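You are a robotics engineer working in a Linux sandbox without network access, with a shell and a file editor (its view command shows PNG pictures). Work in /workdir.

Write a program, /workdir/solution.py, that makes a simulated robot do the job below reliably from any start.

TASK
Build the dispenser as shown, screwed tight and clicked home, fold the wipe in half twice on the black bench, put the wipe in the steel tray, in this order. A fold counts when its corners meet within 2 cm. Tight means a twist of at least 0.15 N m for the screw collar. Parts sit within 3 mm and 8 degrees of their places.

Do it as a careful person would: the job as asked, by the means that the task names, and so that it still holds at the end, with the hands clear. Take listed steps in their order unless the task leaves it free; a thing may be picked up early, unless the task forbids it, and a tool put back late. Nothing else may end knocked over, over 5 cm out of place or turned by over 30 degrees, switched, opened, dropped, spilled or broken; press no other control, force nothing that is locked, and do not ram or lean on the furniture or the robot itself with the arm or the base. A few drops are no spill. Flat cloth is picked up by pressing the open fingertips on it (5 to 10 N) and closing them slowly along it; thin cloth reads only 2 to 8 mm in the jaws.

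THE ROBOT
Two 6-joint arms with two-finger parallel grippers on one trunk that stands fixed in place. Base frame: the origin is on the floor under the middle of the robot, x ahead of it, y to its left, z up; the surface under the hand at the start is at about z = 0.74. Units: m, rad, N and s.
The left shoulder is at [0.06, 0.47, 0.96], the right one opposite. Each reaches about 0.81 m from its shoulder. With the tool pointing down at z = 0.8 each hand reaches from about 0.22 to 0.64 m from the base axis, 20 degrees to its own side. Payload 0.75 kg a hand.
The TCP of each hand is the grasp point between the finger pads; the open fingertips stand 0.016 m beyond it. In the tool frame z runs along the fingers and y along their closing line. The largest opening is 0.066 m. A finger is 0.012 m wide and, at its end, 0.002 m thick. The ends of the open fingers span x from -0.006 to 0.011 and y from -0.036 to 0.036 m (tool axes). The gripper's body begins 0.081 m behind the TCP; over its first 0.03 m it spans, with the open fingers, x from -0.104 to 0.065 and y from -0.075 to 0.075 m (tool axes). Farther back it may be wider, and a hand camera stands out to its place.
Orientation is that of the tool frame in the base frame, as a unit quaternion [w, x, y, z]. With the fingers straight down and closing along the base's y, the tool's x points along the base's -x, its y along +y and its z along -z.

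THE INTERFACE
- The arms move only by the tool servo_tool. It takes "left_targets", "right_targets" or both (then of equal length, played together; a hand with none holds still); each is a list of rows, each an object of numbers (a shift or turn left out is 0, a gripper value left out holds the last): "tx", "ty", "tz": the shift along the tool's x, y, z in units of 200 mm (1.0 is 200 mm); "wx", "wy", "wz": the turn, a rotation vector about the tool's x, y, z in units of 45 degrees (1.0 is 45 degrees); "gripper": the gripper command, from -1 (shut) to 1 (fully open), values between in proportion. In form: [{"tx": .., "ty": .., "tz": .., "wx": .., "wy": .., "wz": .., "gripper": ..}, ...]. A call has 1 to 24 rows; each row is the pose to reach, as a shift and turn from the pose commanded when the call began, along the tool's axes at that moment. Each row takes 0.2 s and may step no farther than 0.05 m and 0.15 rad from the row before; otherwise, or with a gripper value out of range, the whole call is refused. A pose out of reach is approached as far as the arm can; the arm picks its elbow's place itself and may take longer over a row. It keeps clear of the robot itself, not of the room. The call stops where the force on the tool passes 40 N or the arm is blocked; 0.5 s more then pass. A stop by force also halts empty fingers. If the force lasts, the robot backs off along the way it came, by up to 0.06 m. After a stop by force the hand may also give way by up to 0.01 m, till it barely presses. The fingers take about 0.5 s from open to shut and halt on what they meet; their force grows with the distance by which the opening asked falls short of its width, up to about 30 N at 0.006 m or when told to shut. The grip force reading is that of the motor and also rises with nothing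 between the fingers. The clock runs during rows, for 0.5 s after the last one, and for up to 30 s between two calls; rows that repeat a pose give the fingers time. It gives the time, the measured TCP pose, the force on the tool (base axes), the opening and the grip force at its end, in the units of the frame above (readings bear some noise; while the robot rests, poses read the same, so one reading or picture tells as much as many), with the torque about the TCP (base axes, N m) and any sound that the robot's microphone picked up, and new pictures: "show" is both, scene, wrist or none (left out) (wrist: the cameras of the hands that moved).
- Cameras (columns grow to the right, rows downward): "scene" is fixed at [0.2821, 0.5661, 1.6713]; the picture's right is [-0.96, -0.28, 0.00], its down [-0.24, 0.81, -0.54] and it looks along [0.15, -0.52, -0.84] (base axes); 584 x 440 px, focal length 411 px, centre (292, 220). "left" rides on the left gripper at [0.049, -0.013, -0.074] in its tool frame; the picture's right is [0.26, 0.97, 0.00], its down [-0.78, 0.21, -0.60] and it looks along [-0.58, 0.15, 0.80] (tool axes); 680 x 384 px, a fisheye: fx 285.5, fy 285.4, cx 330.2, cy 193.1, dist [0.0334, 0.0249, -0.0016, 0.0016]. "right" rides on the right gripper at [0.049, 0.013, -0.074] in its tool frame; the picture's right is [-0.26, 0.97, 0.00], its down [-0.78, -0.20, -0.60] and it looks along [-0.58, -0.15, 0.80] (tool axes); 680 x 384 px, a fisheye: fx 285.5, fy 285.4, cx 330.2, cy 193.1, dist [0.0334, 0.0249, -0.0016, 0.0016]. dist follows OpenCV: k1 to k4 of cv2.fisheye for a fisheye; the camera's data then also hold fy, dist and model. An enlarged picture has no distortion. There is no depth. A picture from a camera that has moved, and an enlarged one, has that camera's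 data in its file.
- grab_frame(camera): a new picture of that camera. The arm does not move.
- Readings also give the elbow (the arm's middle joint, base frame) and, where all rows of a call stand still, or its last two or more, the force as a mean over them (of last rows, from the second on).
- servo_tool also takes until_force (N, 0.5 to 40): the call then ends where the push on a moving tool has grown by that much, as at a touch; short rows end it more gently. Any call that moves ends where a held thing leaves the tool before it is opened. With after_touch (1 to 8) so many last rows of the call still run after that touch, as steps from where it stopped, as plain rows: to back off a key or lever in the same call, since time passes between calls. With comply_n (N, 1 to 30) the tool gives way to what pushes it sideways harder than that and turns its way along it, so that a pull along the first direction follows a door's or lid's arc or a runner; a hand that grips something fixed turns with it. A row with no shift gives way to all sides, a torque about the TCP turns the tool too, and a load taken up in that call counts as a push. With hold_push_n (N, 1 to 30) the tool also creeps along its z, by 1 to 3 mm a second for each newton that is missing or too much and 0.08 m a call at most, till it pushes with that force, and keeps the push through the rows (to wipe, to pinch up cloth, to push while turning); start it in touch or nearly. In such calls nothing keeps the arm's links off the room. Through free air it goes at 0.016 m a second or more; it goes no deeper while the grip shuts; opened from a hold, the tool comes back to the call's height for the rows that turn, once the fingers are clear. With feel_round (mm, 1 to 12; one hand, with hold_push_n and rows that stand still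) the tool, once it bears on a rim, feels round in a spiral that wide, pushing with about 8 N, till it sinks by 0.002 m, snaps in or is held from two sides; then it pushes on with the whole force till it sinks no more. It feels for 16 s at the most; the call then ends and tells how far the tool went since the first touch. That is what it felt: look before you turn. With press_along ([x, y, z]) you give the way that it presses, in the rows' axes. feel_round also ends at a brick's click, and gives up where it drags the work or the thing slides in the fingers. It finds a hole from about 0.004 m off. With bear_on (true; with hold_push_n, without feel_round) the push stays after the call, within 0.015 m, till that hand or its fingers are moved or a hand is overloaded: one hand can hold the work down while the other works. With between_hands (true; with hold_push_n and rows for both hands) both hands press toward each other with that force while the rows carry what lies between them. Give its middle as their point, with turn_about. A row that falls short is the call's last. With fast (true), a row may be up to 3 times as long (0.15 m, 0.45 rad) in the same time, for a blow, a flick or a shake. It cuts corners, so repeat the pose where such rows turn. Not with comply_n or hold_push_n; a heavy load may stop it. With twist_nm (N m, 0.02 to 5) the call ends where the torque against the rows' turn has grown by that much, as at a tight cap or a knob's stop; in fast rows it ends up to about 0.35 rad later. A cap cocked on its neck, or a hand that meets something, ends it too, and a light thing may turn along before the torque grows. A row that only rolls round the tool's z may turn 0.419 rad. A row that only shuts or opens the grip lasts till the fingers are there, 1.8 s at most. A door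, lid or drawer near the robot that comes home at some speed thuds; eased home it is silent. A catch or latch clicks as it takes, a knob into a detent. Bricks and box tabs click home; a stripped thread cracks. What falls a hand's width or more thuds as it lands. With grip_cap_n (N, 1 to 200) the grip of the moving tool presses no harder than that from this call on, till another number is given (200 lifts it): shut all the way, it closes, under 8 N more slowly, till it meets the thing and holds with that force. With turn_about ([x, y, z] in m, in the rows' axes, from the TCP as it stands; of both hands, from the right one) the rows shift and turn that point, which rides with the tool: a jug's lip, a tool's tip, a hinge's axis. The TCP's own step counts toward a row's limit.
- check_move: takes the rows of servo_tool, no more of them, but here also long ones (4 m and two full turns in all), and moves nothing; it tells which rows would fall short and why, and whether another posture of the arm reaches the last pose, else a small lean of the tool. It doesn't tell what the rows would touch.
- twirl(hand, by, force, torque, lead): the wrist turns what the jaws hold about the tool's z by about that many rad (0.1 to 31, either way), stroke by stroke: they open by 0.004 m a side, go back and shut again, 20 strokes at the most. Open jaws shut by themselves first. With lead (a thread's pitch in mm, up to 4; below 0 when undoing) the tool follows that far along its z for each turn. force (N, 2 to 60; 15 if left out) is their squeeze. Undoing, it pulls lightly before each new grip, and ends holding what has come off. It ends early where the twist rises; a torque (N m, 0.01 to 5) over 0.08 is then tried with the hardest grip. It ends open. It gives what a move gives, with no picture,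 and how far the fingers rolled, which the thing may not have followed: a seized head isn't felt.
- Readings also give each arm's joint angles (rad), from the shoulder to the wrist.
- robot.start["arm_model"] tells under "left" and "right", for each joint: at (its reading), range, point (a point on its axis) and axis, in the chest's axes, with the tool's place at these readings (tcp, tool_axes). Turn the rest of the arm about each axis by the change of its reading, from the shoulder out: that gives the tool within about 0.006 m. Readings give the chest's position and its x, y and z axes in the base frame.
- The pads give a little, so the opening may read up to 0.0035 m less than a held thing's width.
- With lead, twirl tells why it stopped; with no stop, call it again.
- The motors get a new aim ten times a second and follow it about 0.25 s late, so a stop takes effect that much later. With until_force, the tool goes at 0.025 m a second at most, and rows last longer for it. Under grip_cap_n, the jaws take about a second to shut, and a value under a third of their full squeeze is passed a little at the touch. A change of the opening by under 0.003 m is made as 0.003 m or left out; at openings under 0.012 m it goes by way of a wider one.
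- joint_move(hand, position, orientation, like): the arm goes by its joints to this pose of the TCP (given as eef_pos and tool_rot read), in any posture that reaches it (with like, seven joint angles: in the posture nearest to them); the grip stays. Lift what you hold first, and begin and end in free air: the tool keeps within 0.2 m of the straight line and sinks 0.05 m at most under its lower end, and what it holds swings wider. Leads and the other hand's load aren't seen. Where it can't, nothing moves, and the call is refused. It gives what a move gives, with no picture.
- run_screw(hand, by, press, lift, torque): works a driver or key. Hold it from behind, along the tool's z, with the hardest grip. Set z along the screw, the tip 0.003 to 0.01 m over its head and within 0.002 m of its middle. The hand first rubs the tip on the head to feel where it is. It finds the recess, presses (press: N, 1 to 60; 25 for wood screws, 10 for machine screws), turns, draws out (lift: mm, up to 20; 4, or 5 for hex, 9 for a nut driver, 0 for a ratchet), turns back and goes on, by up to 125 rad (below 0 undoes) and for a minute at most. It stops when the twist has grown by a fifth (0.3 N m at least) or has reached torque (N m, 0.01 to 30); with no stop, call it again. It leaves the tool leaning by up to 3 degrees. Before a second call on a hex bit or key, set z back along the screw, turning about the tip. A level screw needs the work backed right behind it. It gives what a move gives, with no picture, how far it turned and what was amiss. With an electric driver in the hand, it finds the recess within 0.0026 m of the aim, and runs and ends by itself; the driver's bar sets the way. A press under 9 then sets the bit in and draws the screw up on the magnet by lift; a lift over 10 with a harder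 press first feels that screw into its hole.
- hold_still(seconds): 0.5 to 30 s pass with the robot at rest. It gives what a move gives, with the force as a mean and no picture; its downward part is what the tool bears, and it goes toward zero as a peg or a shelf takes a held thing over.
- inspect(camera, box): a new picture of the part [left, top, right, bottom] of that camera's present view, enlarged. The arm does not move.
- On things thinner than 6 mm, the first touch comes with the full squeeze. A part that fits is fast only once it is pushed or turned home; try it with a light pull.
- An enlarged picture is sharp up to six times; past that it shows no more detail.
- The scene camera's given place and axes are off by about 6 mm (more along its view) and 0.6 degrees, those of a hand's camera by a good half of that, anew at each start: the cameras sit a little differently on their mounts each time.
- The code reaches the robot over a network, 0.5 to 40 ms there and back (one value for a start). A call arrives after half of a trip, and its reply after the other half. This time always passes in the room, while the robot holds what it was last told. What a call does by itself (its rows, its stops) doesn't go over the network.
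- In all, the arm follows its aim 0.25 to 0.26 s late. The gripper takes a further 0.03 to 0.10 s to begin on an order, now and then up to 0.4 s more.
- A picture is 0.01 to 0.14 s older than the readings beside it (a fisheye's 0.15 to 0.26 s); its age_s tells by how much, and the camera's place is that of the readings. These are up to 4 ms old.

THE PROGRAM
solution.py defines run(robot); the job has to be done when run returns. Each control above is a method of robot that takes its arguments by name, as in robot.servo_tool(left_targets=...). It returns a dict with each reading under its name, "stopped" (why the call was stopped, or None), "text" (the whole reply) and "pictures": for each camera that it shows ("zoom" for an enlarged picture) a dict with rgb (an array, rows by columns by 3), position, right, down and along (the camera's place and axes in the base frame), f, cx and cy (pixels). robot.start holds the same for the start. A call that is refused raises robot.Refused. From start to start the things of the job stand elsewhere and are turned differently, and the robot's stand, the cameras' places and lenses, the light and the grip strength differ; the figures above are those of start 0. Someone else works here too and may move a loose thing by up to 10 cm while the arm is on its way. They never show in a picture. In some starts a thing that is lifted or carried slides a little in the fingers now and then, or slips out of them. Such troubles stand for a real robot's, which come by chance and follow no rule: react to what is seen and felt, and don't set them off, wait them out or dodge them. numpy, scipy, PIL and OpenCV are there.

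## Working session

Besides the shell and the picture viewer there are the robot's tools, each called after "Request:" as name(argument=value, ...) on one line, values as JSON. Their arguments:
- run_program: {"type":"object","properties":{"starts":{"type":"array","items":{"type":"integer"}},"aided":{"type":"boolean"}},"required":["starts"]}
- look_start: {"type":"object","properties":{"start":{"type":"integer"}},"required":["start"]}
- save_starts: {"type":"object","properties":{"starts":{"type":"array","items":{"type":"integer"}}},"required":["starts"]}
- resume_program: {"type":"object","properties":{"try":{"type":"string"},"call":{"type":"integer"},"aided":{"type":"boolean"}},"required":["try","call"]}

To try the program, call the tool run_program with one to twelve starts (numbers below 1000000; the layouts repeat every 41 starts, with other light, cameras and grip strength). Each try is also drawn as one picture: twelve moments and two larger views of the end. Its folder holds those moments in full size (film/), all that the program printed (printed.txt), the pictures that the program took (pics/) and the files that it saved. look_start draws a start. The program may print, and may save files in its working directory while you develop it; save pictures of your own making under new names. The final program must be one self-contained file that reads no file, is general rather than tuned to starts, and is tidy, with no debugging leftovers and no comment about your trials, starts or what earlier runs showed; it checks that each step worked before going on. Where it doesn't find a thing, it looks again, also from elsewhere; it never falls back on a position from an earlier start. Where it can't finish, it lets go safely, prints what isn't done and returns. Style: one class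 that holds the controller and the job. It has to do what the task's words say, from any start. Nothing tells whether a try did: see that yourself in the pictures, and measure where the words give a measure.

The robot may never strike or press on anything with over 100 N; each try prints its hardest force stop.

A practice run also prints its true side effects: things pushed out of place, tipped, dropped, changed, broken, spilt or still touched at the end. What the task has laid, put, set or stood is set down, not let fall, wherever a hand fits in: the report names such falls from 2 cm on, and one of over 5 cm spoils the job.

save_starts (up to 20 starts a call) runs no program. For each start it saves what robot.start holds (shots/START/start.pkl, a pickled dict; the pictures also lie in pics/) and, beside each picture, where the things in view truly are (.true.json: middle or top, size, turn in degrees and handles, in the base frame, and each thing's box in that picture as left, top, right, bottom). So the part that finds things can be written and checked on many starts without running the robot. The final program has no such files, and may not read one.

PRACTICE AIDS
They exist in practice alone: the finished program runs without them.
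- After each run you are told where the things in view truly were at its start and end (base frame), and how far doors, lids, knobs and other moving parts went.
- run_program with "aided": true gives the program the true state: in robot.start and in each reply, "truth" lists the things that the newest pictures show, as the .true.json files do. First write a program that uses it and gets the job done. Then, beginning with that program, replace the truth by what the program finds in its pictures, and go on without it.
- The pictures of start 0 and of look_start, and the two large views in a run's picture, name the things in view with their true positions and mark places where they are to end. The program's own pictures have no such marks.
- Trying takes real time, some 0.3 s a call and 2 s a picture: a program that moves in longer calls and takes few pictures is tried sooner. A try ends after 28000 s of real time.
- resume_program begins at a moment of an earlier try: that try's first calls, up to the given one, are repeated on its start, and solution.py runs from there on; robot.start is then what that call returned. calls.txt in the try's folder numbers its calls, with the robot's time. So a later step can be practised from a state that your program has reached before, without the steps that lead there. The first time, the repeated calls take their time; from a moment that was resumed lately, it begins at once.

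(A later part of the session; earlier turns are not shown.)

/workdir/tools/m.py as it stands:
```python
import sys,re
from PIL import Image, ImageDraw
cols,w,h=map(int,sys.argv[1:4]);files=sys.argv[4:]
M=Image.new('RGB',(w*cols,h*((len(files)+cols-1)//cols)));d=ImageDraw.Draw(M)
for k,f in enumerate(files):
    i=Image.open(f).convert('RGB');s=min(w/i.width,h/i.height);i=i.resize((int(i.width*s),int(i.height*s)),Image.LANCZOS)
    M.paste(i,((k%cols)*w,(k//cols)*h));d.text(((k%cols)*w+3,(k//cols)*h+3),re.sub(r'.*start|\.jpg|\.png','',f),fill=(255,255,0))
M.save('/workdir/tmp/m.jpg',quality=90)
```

View /workdir/tmp/m.jpg

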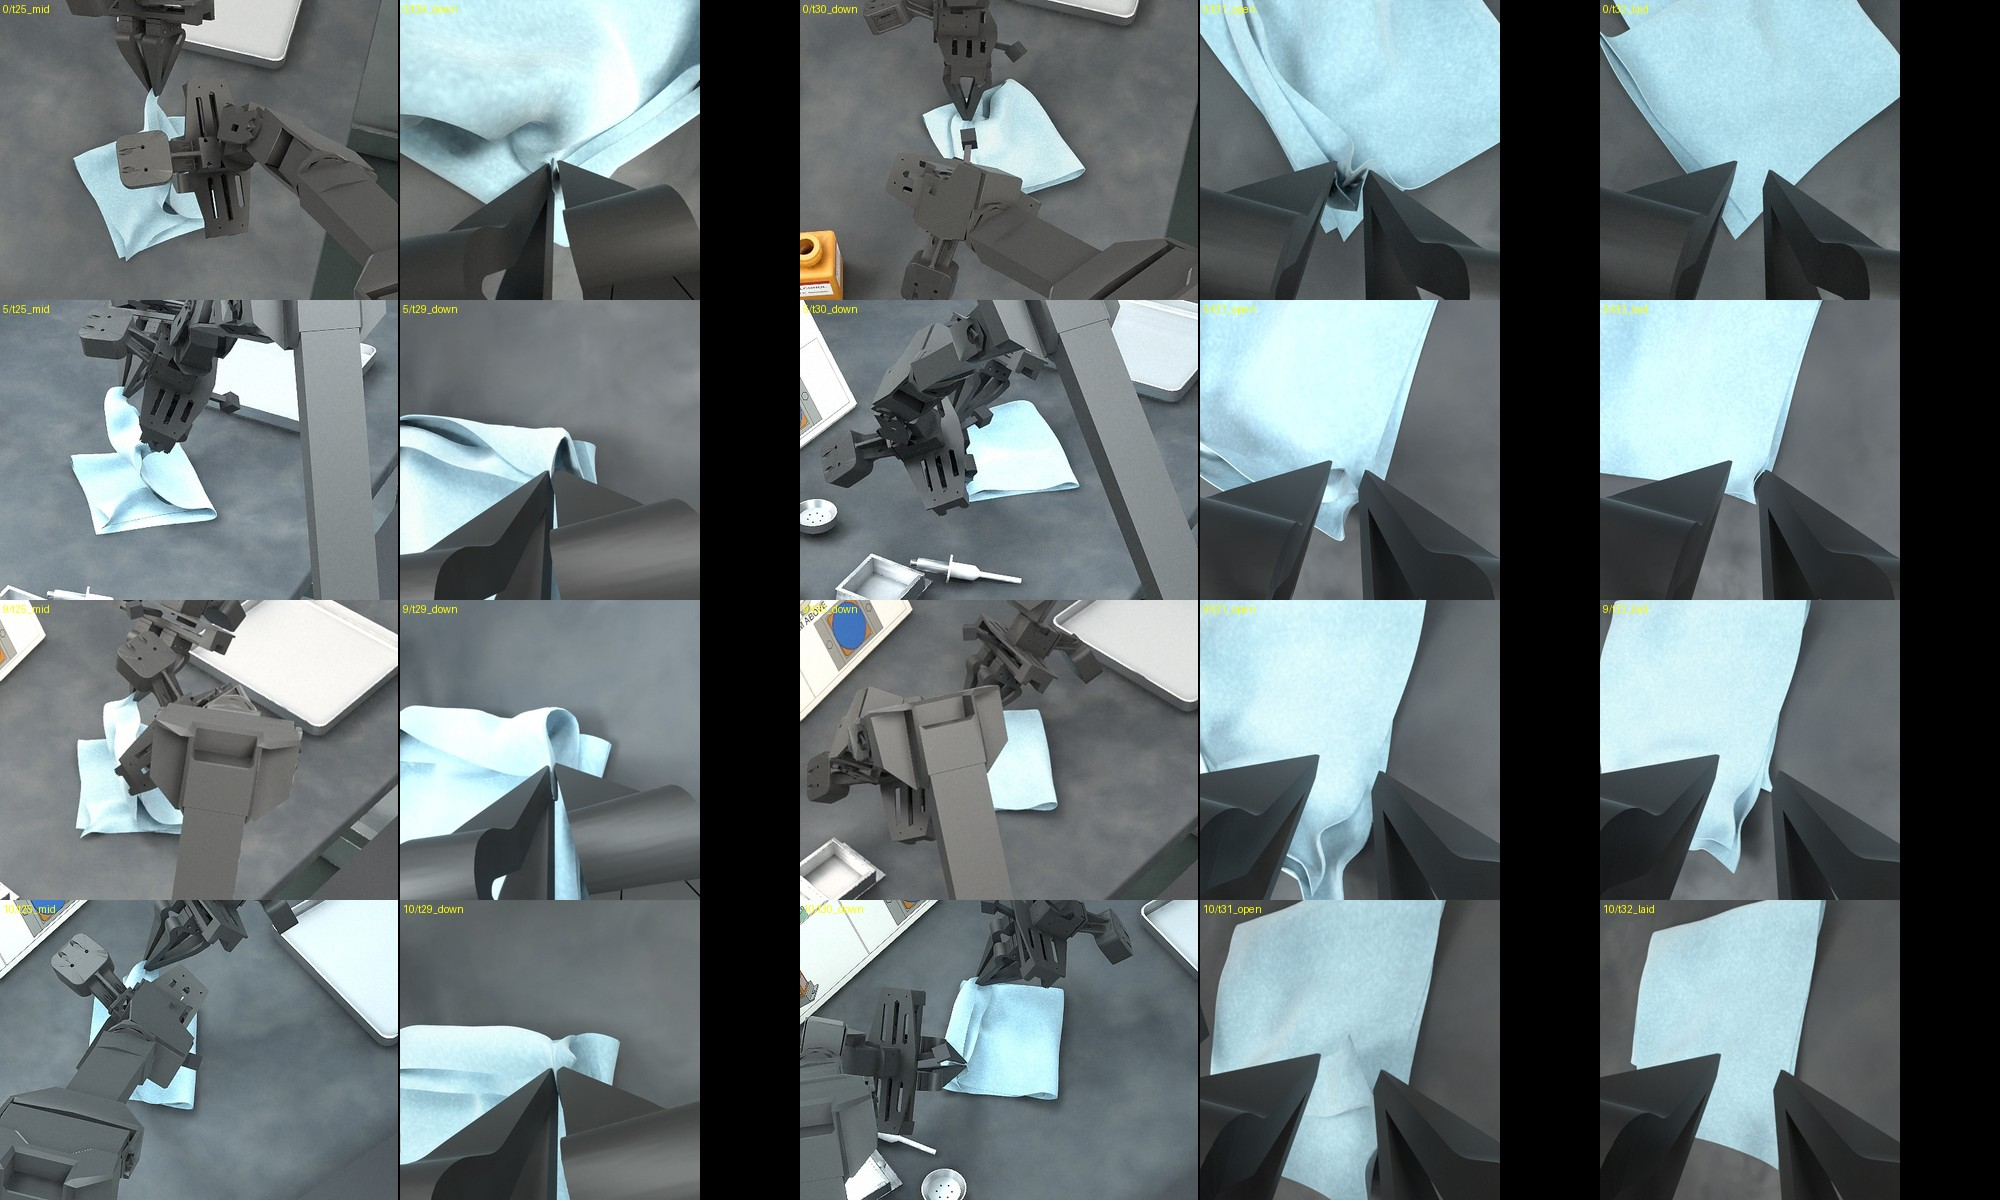

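```bash
cd /workdir; for s in 0 3 9 18 4 15; do echo "== $s"; grep -E "GAPS (fold2|tray)" runs/025_start$s/log.txt | cut -d' ' -f3-; sed -n '/GAPS fold2/,$p' runs/025_start$s/log.txt | grep -E "stance |touch|!!|TIPS|Error|Mishap" | cut -d' ' -f3- | cut -c1-170 | head -12; done
```

```text
== 0
GAPS fold2 (31 21 14 13 36 29)
GAPS tray (28 20 23 12 32 31)
stance right [ 0.418 -0.046  0.74 ] yaw -39.1982 lean -0.0354 cost 0.8533 seen None
touch right [1.2 0.7 4.9] [0.9 0.9 4.9] roll 0.0041 [-0.1 -1.6  9.1]
TIPS set ((344 467 225) (417 -47 5)) WIDTH 65.5 46.1
TIPS shut ((344 467 225) (430 -29 5)) WIDTH 65.5 4.3
TIPS held ((344 467 226) (432 -27 34)) WIDTH 65.5 2.2
TIPS mid ((344 467 226) (461 -277 59)) WIDTH 65.5 2.2
TIPS down ((344 467 226) (463 -387 15)) WIDTH 65.5 2.2
TIPS open ((344 467 226) (462 -388 14)) WIDTH 65.5 20.2
TIPS laid ((344 467 226) (462 -388 65)) WIDTH 65.5 20.2
== 3
GAPS fold2 (34 42 64 6 36 39)
GAPS tray (35 33 8 9 44 42)
stance right [ 0.443 -0.067  0.74 ] yaw -41.6395 lean -0.0354 cost 0.9245 seen None
touch right [1.4 1.7 1. ] [0.6 1.6 0.3] roll 0.0056 [3.3 1.2 8.4]
TIPS set ((343 473 226) (441 -64 1)) WIDTH 65.9 45.7
TIPS shut ((343 473 226) (455 -46 1)) WIDTH 65.9 10.1
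TIPS held ((343 473 226) (455 -43 31)) WIDTH 65.9 7.6
TIPS mid ((343 473 226) (459 -275 59)) WIDTH 65.9 7.2
TIPS down ((343 473 226) (460 -384 14)) WIDTH 65.9 7.2
TIPS open ((343 473 226) (458 -386 13)) WIDTH 65.9 20.2
TIPS laid ((343 473 226) (458 -386 64)) WIDTH 65.9 20.2
== 9
GAPS fold2 (55 45 14 21 50 37)
GAPS tray (56 45 13 22 51 38)
stance right [0.431 0.006 0.74 ] yaw -55.4312 lean 0.5001 cost 261.7856 seen None
touch right [1.9 3.5 6.9] [2.1 2.9 6.1] roll 0.0264 [4.5 5.4 9.2]
TIPS set ((344 471 226) (431 9 9)) WIDTH 66.1 46.0
  !! servo_tool right hand out of reach, approached as far as the arm can: row 8 (row 8: joint 2 at its end (1 is at the shoulder); short by 0.004 m and 0.0 rad)
TIPS shut ((344 471 226) (443 18 9)) WIDTH 66.1 9.1
  !! servo_tool right hand out of reach, approached as far as the arm can: row 1 (row 1: joint 2 at its end (1 is at the shoulder); short by 0.004 m and 0.035 rad)
TIPS held ((344 471 226) (440 16 11)) WIDTH 66.1 9.9
TIPS mid ((344 471 226) (463 -228 59)) WIDTH 66.1 9.9
TIPS down ((344 471 226) (464 -337 16)) WIDTH 66.1 9.9
TIPS open ((344 471 227) (463 -337 16)) WIDTH 66.1 19.8
TIPS laid ((344 471 227) (464 -337 64)) WIDTH 66.1 19.8
== 18
GAPS fold2 (47 26 50 16 45 26)
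GAPS tray (48 22 48 17 44 25)
stance right [0.435 0.003 0.74 ] yaw -57.3012 lean 0.5418 cost 272.3072 seen None
touch right [0.2 1.8 5.1] [0.5 1.3 4.5] roll 0.0206 [10.2  8.7  9.6]
TIPS set ((345 470 226) (435 4 8)) WIDTH 66.0 45.9
  !! servo_tool right hand out of reach, approached as far as the arm can: row 7 (row 7: joint 2 at its end (1 is at the shoulder); short by 0.005 m and 0.0 rad)
TIPS shut ((345 470 226) (443 9 8)) WIDTH 66.0 14.5
TIPS held ((345 470 226) (442 6 24)) WIDTH 66.0 13.2
TIPS mid ((345 469 226) (411 -225 58)) WIDTH 66.0 13.2
TIPS down ((345 469 226) (413 -335 15)) WIDTH 66.0 13.2
TIPS open ((345 469 226) (411 -337 13)) WIDTH 66.0 20.5
TIPS laid ((345 469 226) (412 -338 64)) WIDTH 66.0 20.5
== 4
GAPS fold2 (41 34 31 8 34 34)
GAPS tray (40 27 16 28 37 34)
stance right [ 0.437 -0.027  0.74 ] yaw -55.0512 lean 0.3334 cost 110.2318 seen None
touch right [0.8 1.4 1.4] [1.9 1.2 0.5] roll 0.0122 [7.5 7.8 7.6]
TIPS set ((343 476 226) (437 -20 2)) WIDTH 65.8 46.0
TIPS shut ((343 476 226) (453 -6 3)) WIDTH 65.8 4.0
TIPS held ((343 476 226) (458 -4 39)) WIDTH 65.8 1.8
TIPS mid ((343 476 226) (410 -277 62)) WIDTH 65.8 1.8
TIPS down ((343 476 226) (411 -386 16)) WIDTH 65.8 1.8
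TIPS open ((343 476 226) (411 -387 16)) WIDTH 65.8 19.8
TIPS laid ((343 476 226) (409 -386 66)) WIDTH 65.8 19.8
== 15
GAPS fold2 (29 55 29 18 24 53)
GAPS tray (50 32 19 23 46 33)
stance right [ 0.445 -0.046  0.74 ] yaw -29.6480 lean -0.1934 cost 1.9895 seen None
touch right [1.3 1.4 2.3] [1.  1.2 1.9] roll 0.0163 [2.4 0.3 8.5]
TIPS set ((350 465 227) (449 -50 4)) WIDTH 66.0 45.6
TIPS shut ((350 465 227) (462 -32 4)) WIDTH 66.0 2.2
TIPS held ((350 465 227) (463 -30 34)) WIDTH 66.0 2.2
TIPS mid ((350 465 227) (462 -279 58)) WIDTH 66.0 2.2
TIPS down ((350 465 227) (465 -387 16)) WIDTH 66.0 2.5
TIPS open ((350 465 227) (463 -389 14)) WIDTH 66.0 20.5
TIPS laid ((350 465 227) (463 -388 65)) WIDTH 66.0 20.5
```

```bash
cd /workdir && F=""; for s in 0 3 4 15 9 18; do F="$F $(ls runs/025_start$s/t3[6-9]_*.jpg runs/025_start$s/t4*_*.jpg 2>/dev/null| grep -E 'held|mid|down|tray' | head -4)"; done; python tools/m.py 4 400 300 $F
```

```text
(no output)
```

View /workdir/tmp/m.jpg

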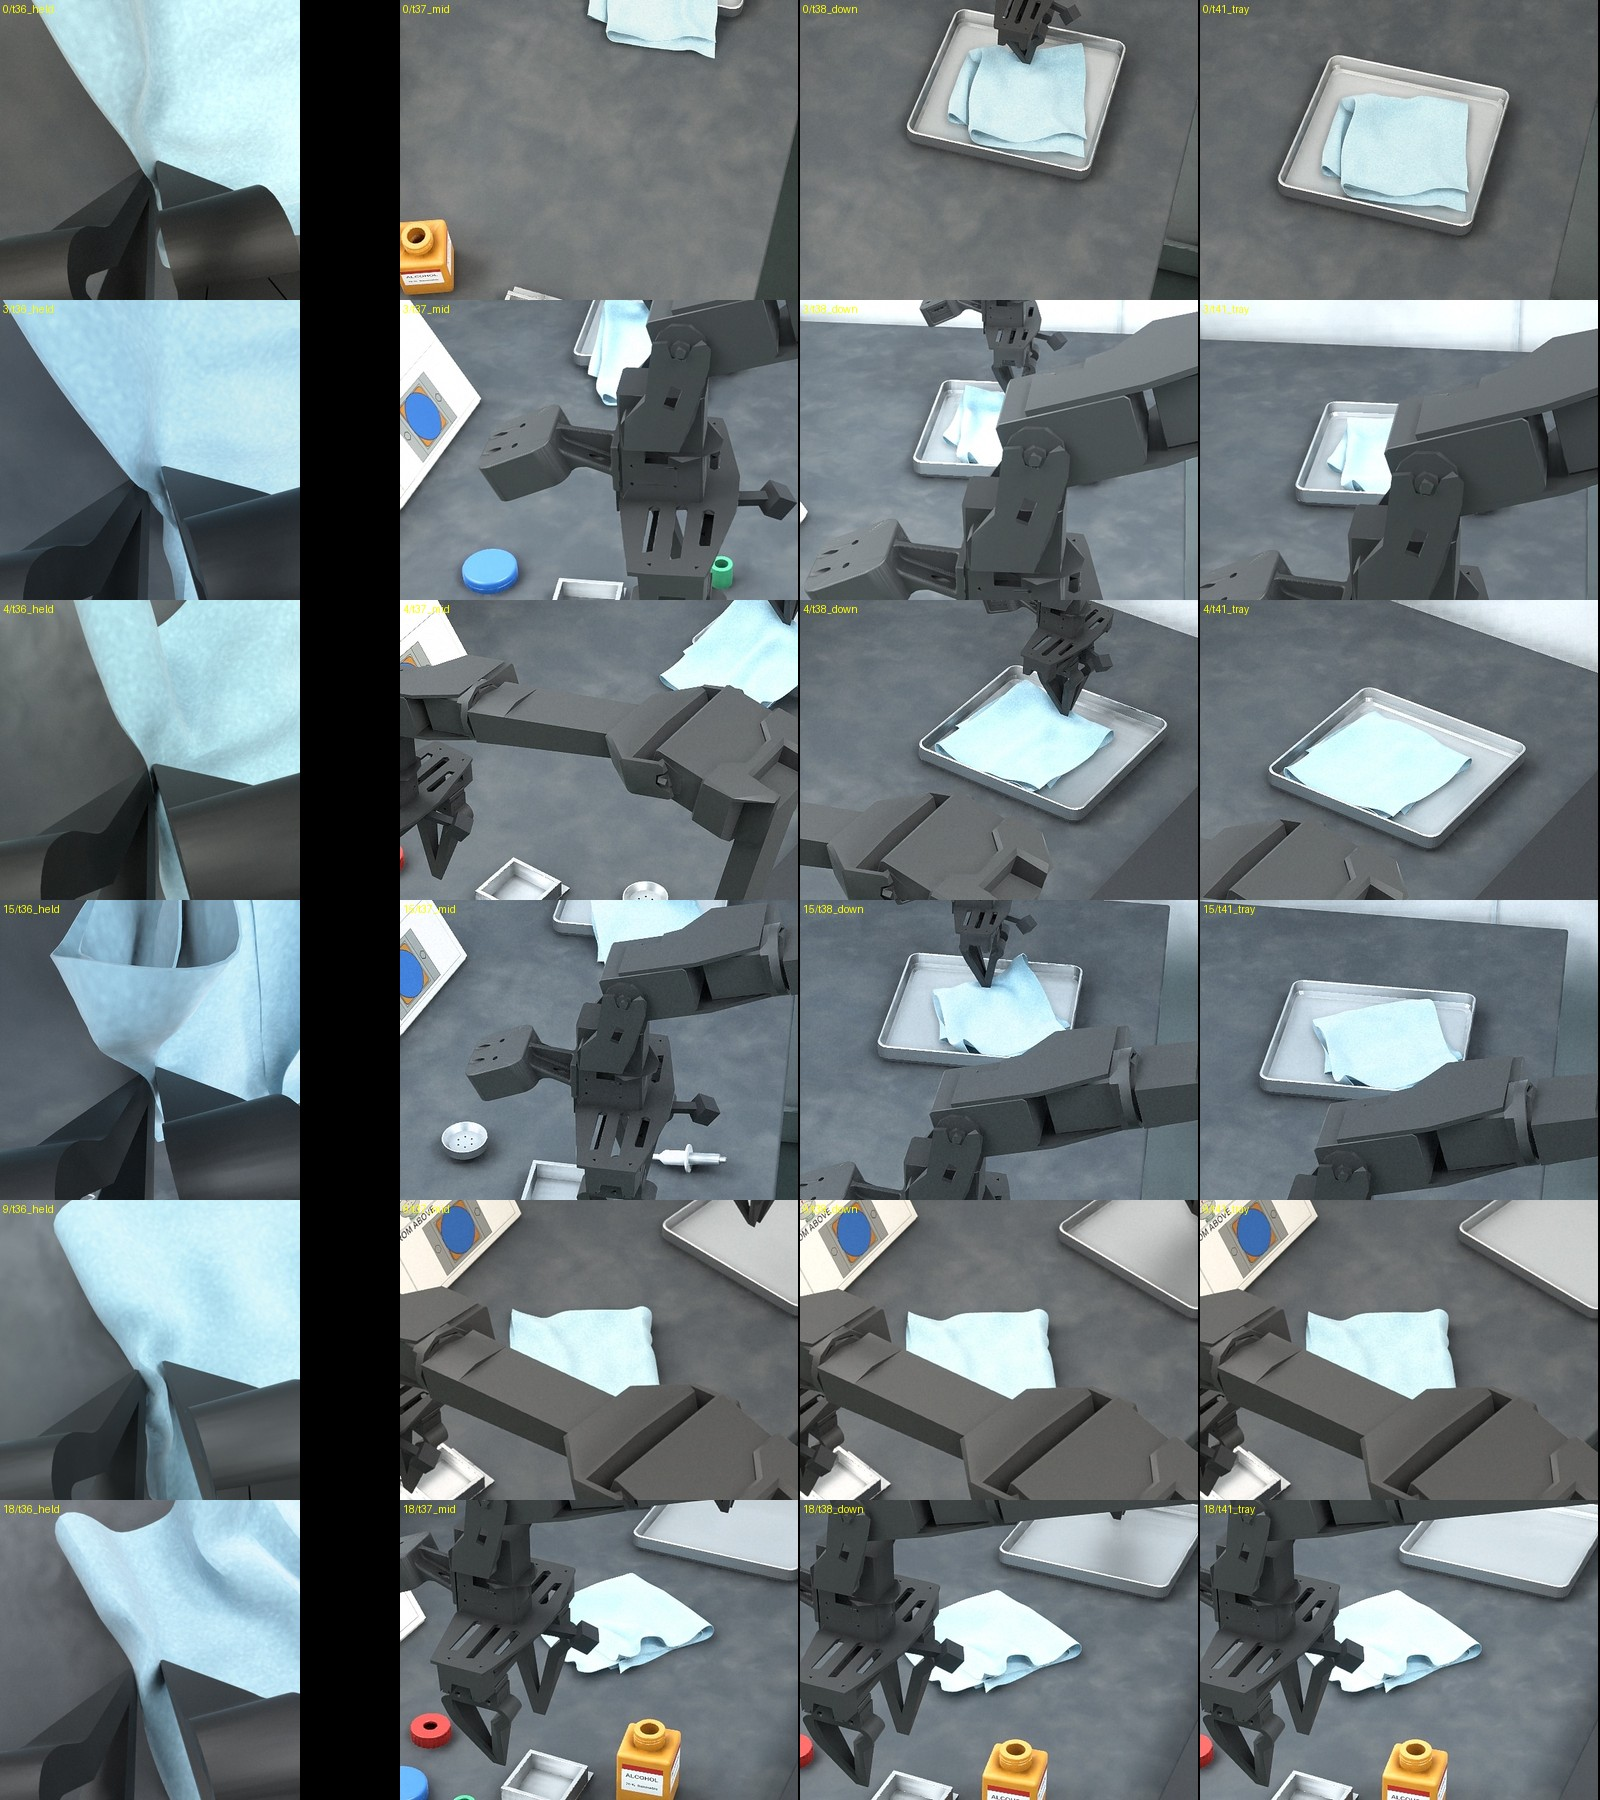

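```bash
cd /workdir && cat dev/cloth4.py; echo ------; head -30 dev/cloth5.py | cut -c1-260; echo -----; head -24 dev/cloth1.py | cut -c1-220; for s in 0 3 5 10; do sed -n '/GAPS fold1/,/GAPS fold2/p' runs/025_start$s/log.txt | grep -E "stance" | cut -d' ' -f3- | cut -c1-200; done
```

```text
def run(robot):
    j=Cloth(robot)
    try:main(j,robot)
    except Exception:j.note(traceback.format_exc());print(traceback.format_exc()[-200:])
def main(j,robot):
    L,R=j.arms;j.begin();mm=j.mm
    k=[0,3,5,9,18,7,8,10,12,4,15,2].index(j.layout)
    j.swivel=[1,0,0.5][k%3];high=k//3%2;slide=[0.012,0][k//6];j.note('VARIANT',j.swivel,high,slide)
    if high:
        j.arch=j.arch[:3]+[(0.89,0.062),(0.955,0.036)];j.drape=np.vstack([j.drape[:4],[[0.045,0,0.06],[0.028,0,0.034]]])
    j.find_wipe();j.note('CORNERS',mm(j.wipe));j.park(R);cloud=j.obstacles();j.slide=slide
    plan=j.plan_first_fold(j.wipe,cloud);j.note('PLAN',plan.cost,mm(plan.result));j.fold(plan);j.slide=0.012
    j.find_wipe();j.note('CORNERS',mm(j.wipe));j.park(R);j.shot('FOLD',j.wipe.mean(0),0.18);j.save('fold1')
    plan=j.plan_second_fold(j.wipe,cloud);j.note('PLAN',plan.cost,mm(plan.result));j.fold(plan)
    j.find_wipe();j.note('CORNERS',mm(j.wipe));j.park(R);j.shot('FOLD',j.wipe.mean(0),0.12);j.save('fold2')
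    o=j.outwards(j.wipe)[0];plan=j.plan_laying(j.wipe[0],o,cloud);up=j.take_corners(plan.hold);T=j.places['tray'].pose[:3,3]
    j.carry([up,j.displaced(up,Z*0.19-o*0.06),plan.stops[0]],0.02);j.call('hold_still',seconds=1.0);j.shot('top',T+Z*0.1,0.17)
    j.carry(plan.stops);j.release(plan.stops[-1]);j.park(R);j.shot('END',T,0.13)
------
def run(robot):
    j=Cloth(robot)
    try:main(j,robot)
    except Exception:j.note(traceback.format_exc());print(traceback.format_exc()[-200:])
VAR=[(22,0.36),(22,1),(11,1),(2,1),(11,0.6),(30,0.36)]
def main(j,robot):
    L,R=j.arms;j.begin();mm=j.mm
    k=[0,3,5,9,18,7,8,10,12,4,15,2].index(j.layout);cloud=j.obstacles()
    order=[np.argmin(norm(j.own+j.gauge-c)) for c in j.wipe]
    def corners():
        c=j.own[order]+j.gauge;c[:,2]=BENCH;return c
    plan=j.plan_first_fold(j.wipe,cloud);idx=plan.hold.indices;out=plan.hold.outwards
    for t in range(5):
        d0,ratio=VAR[(k+t)%6];j.note('VARIANT',d0,ratio);c=corners()[idx]
        start=j.displaced(plan.hold.stances,c-out*d0/1000-[s.point for s in plan.hold.stances])
        for s in start:
            T=j.tiptoe(s.point,s.yaw,s.lean);j.travel(s.arm,shifted(T,Z*0.03),OPENING);j.touch_down(s.arm,T)
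        def rel(tag):
            o=[]
            for a,i,u in zip(j.arms,idx,out):
                B=np.array([u,np.cross(Z,u),Z]);o.append(((j.own[order][i]+j.gauge-apply(j.tool(a),TIP))@B.T*1000).round().astype(int).tolist())
            j.note('REL',tag,o,'W',*['%.1f'%(a.width*1000) for a in j.arms],'own',order[idx[0]],order[idx[1]])
        T0=[j.tool(a) for a in j.arms]
        for end in ((0.045,0.03,0.015,0) if t==0 else (0,)):
            for _ in range(4):
                widths=np.r_[np.arange(end,max(a.width for a in j.arms),0.005)[::-1],end,end];moves=[]
                for a,u,T in zip(j.arms,out,T0):
                    op=np.minimum(widths,a.width)
                    moves.append((a,[j.joints(a,shifted(T,u*ratio*(o-OPENING)/2)) for o in op]+j.loading(a,TIP,3),op))
                if not j.drive(moves,free=False,steady=True,grip_cap_n=200)['stopped']:break
-----
np.set_printoptions(precision=4,suppress=True,linewidth=200)
def run(robot):
    j=DispenserJob(robot);L,R=j.arms;n=[0]
    sc=robot.start['pictures']['scene'];C=j.given_pose(sc)
    def snap(tag,c=(0.46,-0.08,0.78),size=0.25):
        d=apply(inverse(C),c);u=sc['cx']+sc['f']*d[0]/d[2];v=sc['cy']+sc['f']*d[1]/d[2];h=size/d[2]*sc['f']
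        r=robot.inspect(camera='scene',box=[float(x) for x in(max(0,u-h),max(0,v-h),min(584,u+h),min(440,v+h))])
        cv2.imwrite('s%02d_%s.png'%(n[0],tag),r['pictures']['zoom']['rgb'][...,::-1]);n[0]+=1
        w=[t for t in r.get('truth',[]) if t['name']=='wipe'];print(tag,w and {k:w[0][k] for k in w[0] if k not in('name','corners')});return w and w[0]
    j.drive([(L,j.line(L,pose([0.45,0.25,0.93],downward(0)),rows=8),None),(R,j.line(R,pose([0.45,-0.25,0.93],downward(0)),rows=8),None)])
    rng=np.random.default_rng(0)
    for i in range(8):
        g=pose([0.45,0.25,0.93]+rng.normal(0,0.012,3),downward(0));o=[]
        for k in range(5):
            m=j.settle(L,g,tries=1,tolerance=0.0003);o.append(np.round(m*1000,1))
            if norm(m[:2])<0.0003 and abs(m[2])<0.0015:break
        print(*o,'|',np.round(L.sag*1000),np.round(L.play*1000))
    w=[t for t in robot.start['truth'] if t['name']=='wipe'][0];nl,nr,fr,fl=np.array(w['own_corners'])
    def at(arm,p,yaw,lean):
        Rm=downward(yaw,lean,azimuth(p-arm.shoulder));return pose(p-Rm[:,2]*FINGERTIP,Rm)
    def pinch(arm,T):
        j.move(arm,shifted(T,Z*0.05),opening=0.05);j.move(arm,shifted(T,Z*0.012))
        r=j.move(arm,shifted(T,-Z*0.02),speed=0.004,until_force=5,free=False);print('touch',r['stopped'],r['text'][-200:],apply(j.tool(arm),Z*FINGERTIP),arm.force)
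        pa=(j.tool(arm)[:3,:3].T@-Z).tolist()
stance left [ 0.31  -0.084  0.74 ] yaw -12.0782 lean 0.4900 cost 238.4034 seen [-0.3  2.4  0. ]
stance right [ 0.392 -0.172  0.74 ] yaw 100.9929 lean 0.6370 cost 1.0315 seen [-6.3  8.1  0. ]
stances ((0.1000 22 -36 70) (0.1000 80 -36 70))
stances ((0.1000 46 -15 55) (0.1000 56 -15 70)) ((1.2000 32 -15 55) (0.6000 70 -30 55))
stances ((0.1000 78 48 45) (1.0000 24 -42 45)) ((0.4000 86 45 45) (3.5000 16 -30 30))
stance left [ 0.3   -0.078  0.74 ] yaw 4.9407 lean 0.4410 cost 313.6883 seen [-1.3  0.2  0. ]
stance right [ 0.375 -0.172  0.74 ] yaw 84.0824 lean 0.6000 cost 1.5151 seen [-5.6  6.   0. ]
stances ((0.2000 -2 -36 55) (0.1000 91 -36 70))
stances ((0.1000 40 -15 55) (0.1000 50 -15 70)) ((4.3000 94 0 40) (0.7000 64 -30 55))
stances ((0.1000 72 48 60) (1.4000 18 -57 45)) ((0.3000 80 45 45) (5.0000 10 -60 45))
stance left [ 0.313 -0.047  0.74 ] yaw -2.7686 lean 0.5000 cost 1.4373 seen [-4.3  0.7  0. ]
stance right [ 0.399 -0.143  0.74 ] yaw -92.3371 lean 0.5000 cost 1.1721 seen [-3.1  1.2  0. ]
stances ((0.1000 11 -36 70) (0.2000 -75 -36 70))
stances ((0.1000 22 0 40) (0.2000 -102 -30 55)) ((0.6000 13 -15 40) (0.6000 -111 -60 55))
stances ((0.1000 35 48 45) (1.7000 -116 -57 45)) ((0.2000 39 45 45) (5.9000 -119 -60 30))
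stance left [ 0.322 -0.018  0.74 ] yaw -3.1350 lean 0.6000 cost 0.7688 seen [ 1.8 -1.   0. ]
stance right [ 0.4   -0.109  0.74 ] yaw -93.4772 lean 0.7000 cost 0.6068 seen [-0.3 -0.8  0. ]
stances ((0.0000 10 -36 70) (0.2000 -77 -36 70))
stances ((0.1000 20 0 40) (0.3000 -104 -30 55)) ((0.3000 12 -15 40) (0.6000 -113 -60 55))
stances ((0.0000 34 48 60) (1.9000 -118 -57 45)) ((0.2000 37 60 60) (121.4000 -122 -60 30))
```

```bash
cd /workdir && for s in 0 3 5 9 18 7 8 10 4 15 2; do echo "== $s"; grep -E "SEEN" runs/025_start$s/log.txt | cut -d' ' -f4- | sed 's/  */ /g; s/\.[0-9]//g; s/\. / /g; s/\.\]/]/g; s/vision//; s/truth/T/; s/left/l/; s/right/r/' | tr '\n' ';'; echo; done
```

```text
== 0
l  None T [-11 10 1 ];r  [-9 -9] T [-10 -9 1 ];l  [-1 0] T [1 0 1 ];r  [ 0 -0] T [-1 0 1 ];l  [-47 -5] T [-37 -5 2 ] [-42 1 1 ];r  None T;l  [ 8 -4] T [11 -5 1 ] [6 1 1 ];r  None T;
== 3
l  None T [ 3 10 1 ];r  [-12 -10] T [-13 -9 1 ];l  [-0 0] T [2 0 1 ];r  [-3 -1] T [-4 0 1 ];l  [-30 6] T [-21 7 1 ] [-24 8 1 ];r  [-45 -5] T;l  None T [10 1 1 ] [7 2 1 ];r  [-10 -0] T;
== 5
l  None T [16 21 1 ];r  [ 15 -19] T [ 11 -19 1 ];l  [1 2] T [4 1 1 ];r  [-4 -2] T [-7 -0 1 ];l  [-47 1] T [-37 5 7 ] [-42 4 1 ];r  [-47 0] T;l  [0 0] T [12 3 7 ] [7 3 1 ];r  [13 1] T;
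== 9
l  None T [-2 10 1 ];r  [-10 -9] T [ -8 -10 1 ];l  [-2 -0 ] T [0 1 1 ];r  [-2 0] T [-3 -0 1 ];l  [-33 -3] T [-27 -6 1 ] [-31 8 1 ];r  [-32 8] T;l  [8 0] T [10 -1 1 ] [ 6 12 1 ];r  [13 3] T;
== 18
l  None T [8 7 1 ];r  [-12 -8] T [-12 -6 1 ];l  [-4 1] T [0 0 1 ];r  [-4 -0] T [-4 1 1 ];l  [-36 2] T [-35 4 1 ] [-40 11 1 ];r  [-52 -0] T;l  [0 0] T [2 2 1 ] [-2 10 1 ];r  None T;
== 7
l  None T [-4 6 1 ];r  [-9 -6] T [-11 -5 1 ];l  [-0 -0] T [ 0 -0 1 ];r  [ 0 -0] T [-2 1 1 ];l  [-38 -27] T [-25 -26 1 ] [-38 -2 1 ];r  [-59 7] T;l  None T [ 5 -15 1 ] [-6 9 1 ];r  [-23 -4] T;
== 8
l  None T [-0 3 1 ];r  [-14 -5] T [-14 -2 1 ];l  [2 0] T [ 3 -0 1 ];r  [-3 -2] T [-3 1 1 ];l  [-54 -12] T [-35 -2 2 ] [-38 -10 1 ];r  [-57 16] T;l  [ 1 -1] T [3 9 2 ] [-1 0 1 ];r  None T;
== 10
l  None T [11 -3 1 ];r  [-5 2] T [-8 4 1 ];l  [-3 -0] T [-0 -0 1 ];r  [-1 -0] T [-2 1 1 ];l  [-31 -16] T [-27 -14 4 ] [-26 -5 1 ];r  [-36 15] T;l  [ 4 -0] T [3 1 4 ] [ 4 10 1 ];r  [12 -0] T;
== 4
l  None T [11 -2 1 ];r  [-9 2] T [-9 3 1 ];l  [-1 0 ] T [-0 0 1];r  [-0 0 ] T [0 1 1 ];l  [-28 -0] T [-16 -1 1 ] [-21 3 1 ];r  [-30 5] T;l  [-23 6] T [12 2 1 ] [7 6 1 ];r  [9 2] T;
== 15
l  None T [11 6 1 ];r  [ 2 -8] T [-0 -5 1 ];l  [-0 0] T [ 3 -0 1 ];r  [-3 -1] T [-4 1 1 ];l  [-25 -14] T [-18 -13 1 ] [-29 5 1 ];r  [-33 -1] T;l  [-16 -6] T [ 7 -6 1 ] [-3 12 1 ];r  [ 5 -7] T;
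== 2
l  None T [ 7 14 1 ];r  [ -7 -13] T [ -8 -13 1 ];l  [-1 -0] T [0 1 1 ];r  [-1 0 ] T [-1 1 1 ];l  None T [-31 -4 6 ] [-31 1 1 ];r  [-43 5] T;l  [-23 3] T [ 1 -0 6 ] [2 4 1 ];r  [11 1] T;
```

```bash
cd /workdir && F=""; for s in 0 5 9 10; do F="$F $(ls runs/025_start$s/t05_corner.jpg runs/025_start$s/t06_corner.jpg runs/025_start$s/t08_corner.jpg runs/025_start$s/t18_corner.jpg  runs/025_start$s/t19_corner.jpg runs/025_start$s/t23_corner.jpg runs/025_start$s/t24_corner.jpg runs/025_start$s/t26_corner.jpg runs/025_start$s/t27_corner.jpg)"; done; python tools/m.py 9 200 200 $F; cp tmp/m.jpg tmp/m2.jpg;  F=""; for s in 5 8 2 3; do F="$F $(ls runs/025_start$s/t03_held.jpg runs/025_start$s/t11_down.jpg runs/025_start$s/t15_laid.jpg runs/025_start$s/t14_laid.jpg runs/025_start$s/t17_fold1.jpg)"; done; python tools/m.py 5 330 280 $F
```

```text
(no output)
```

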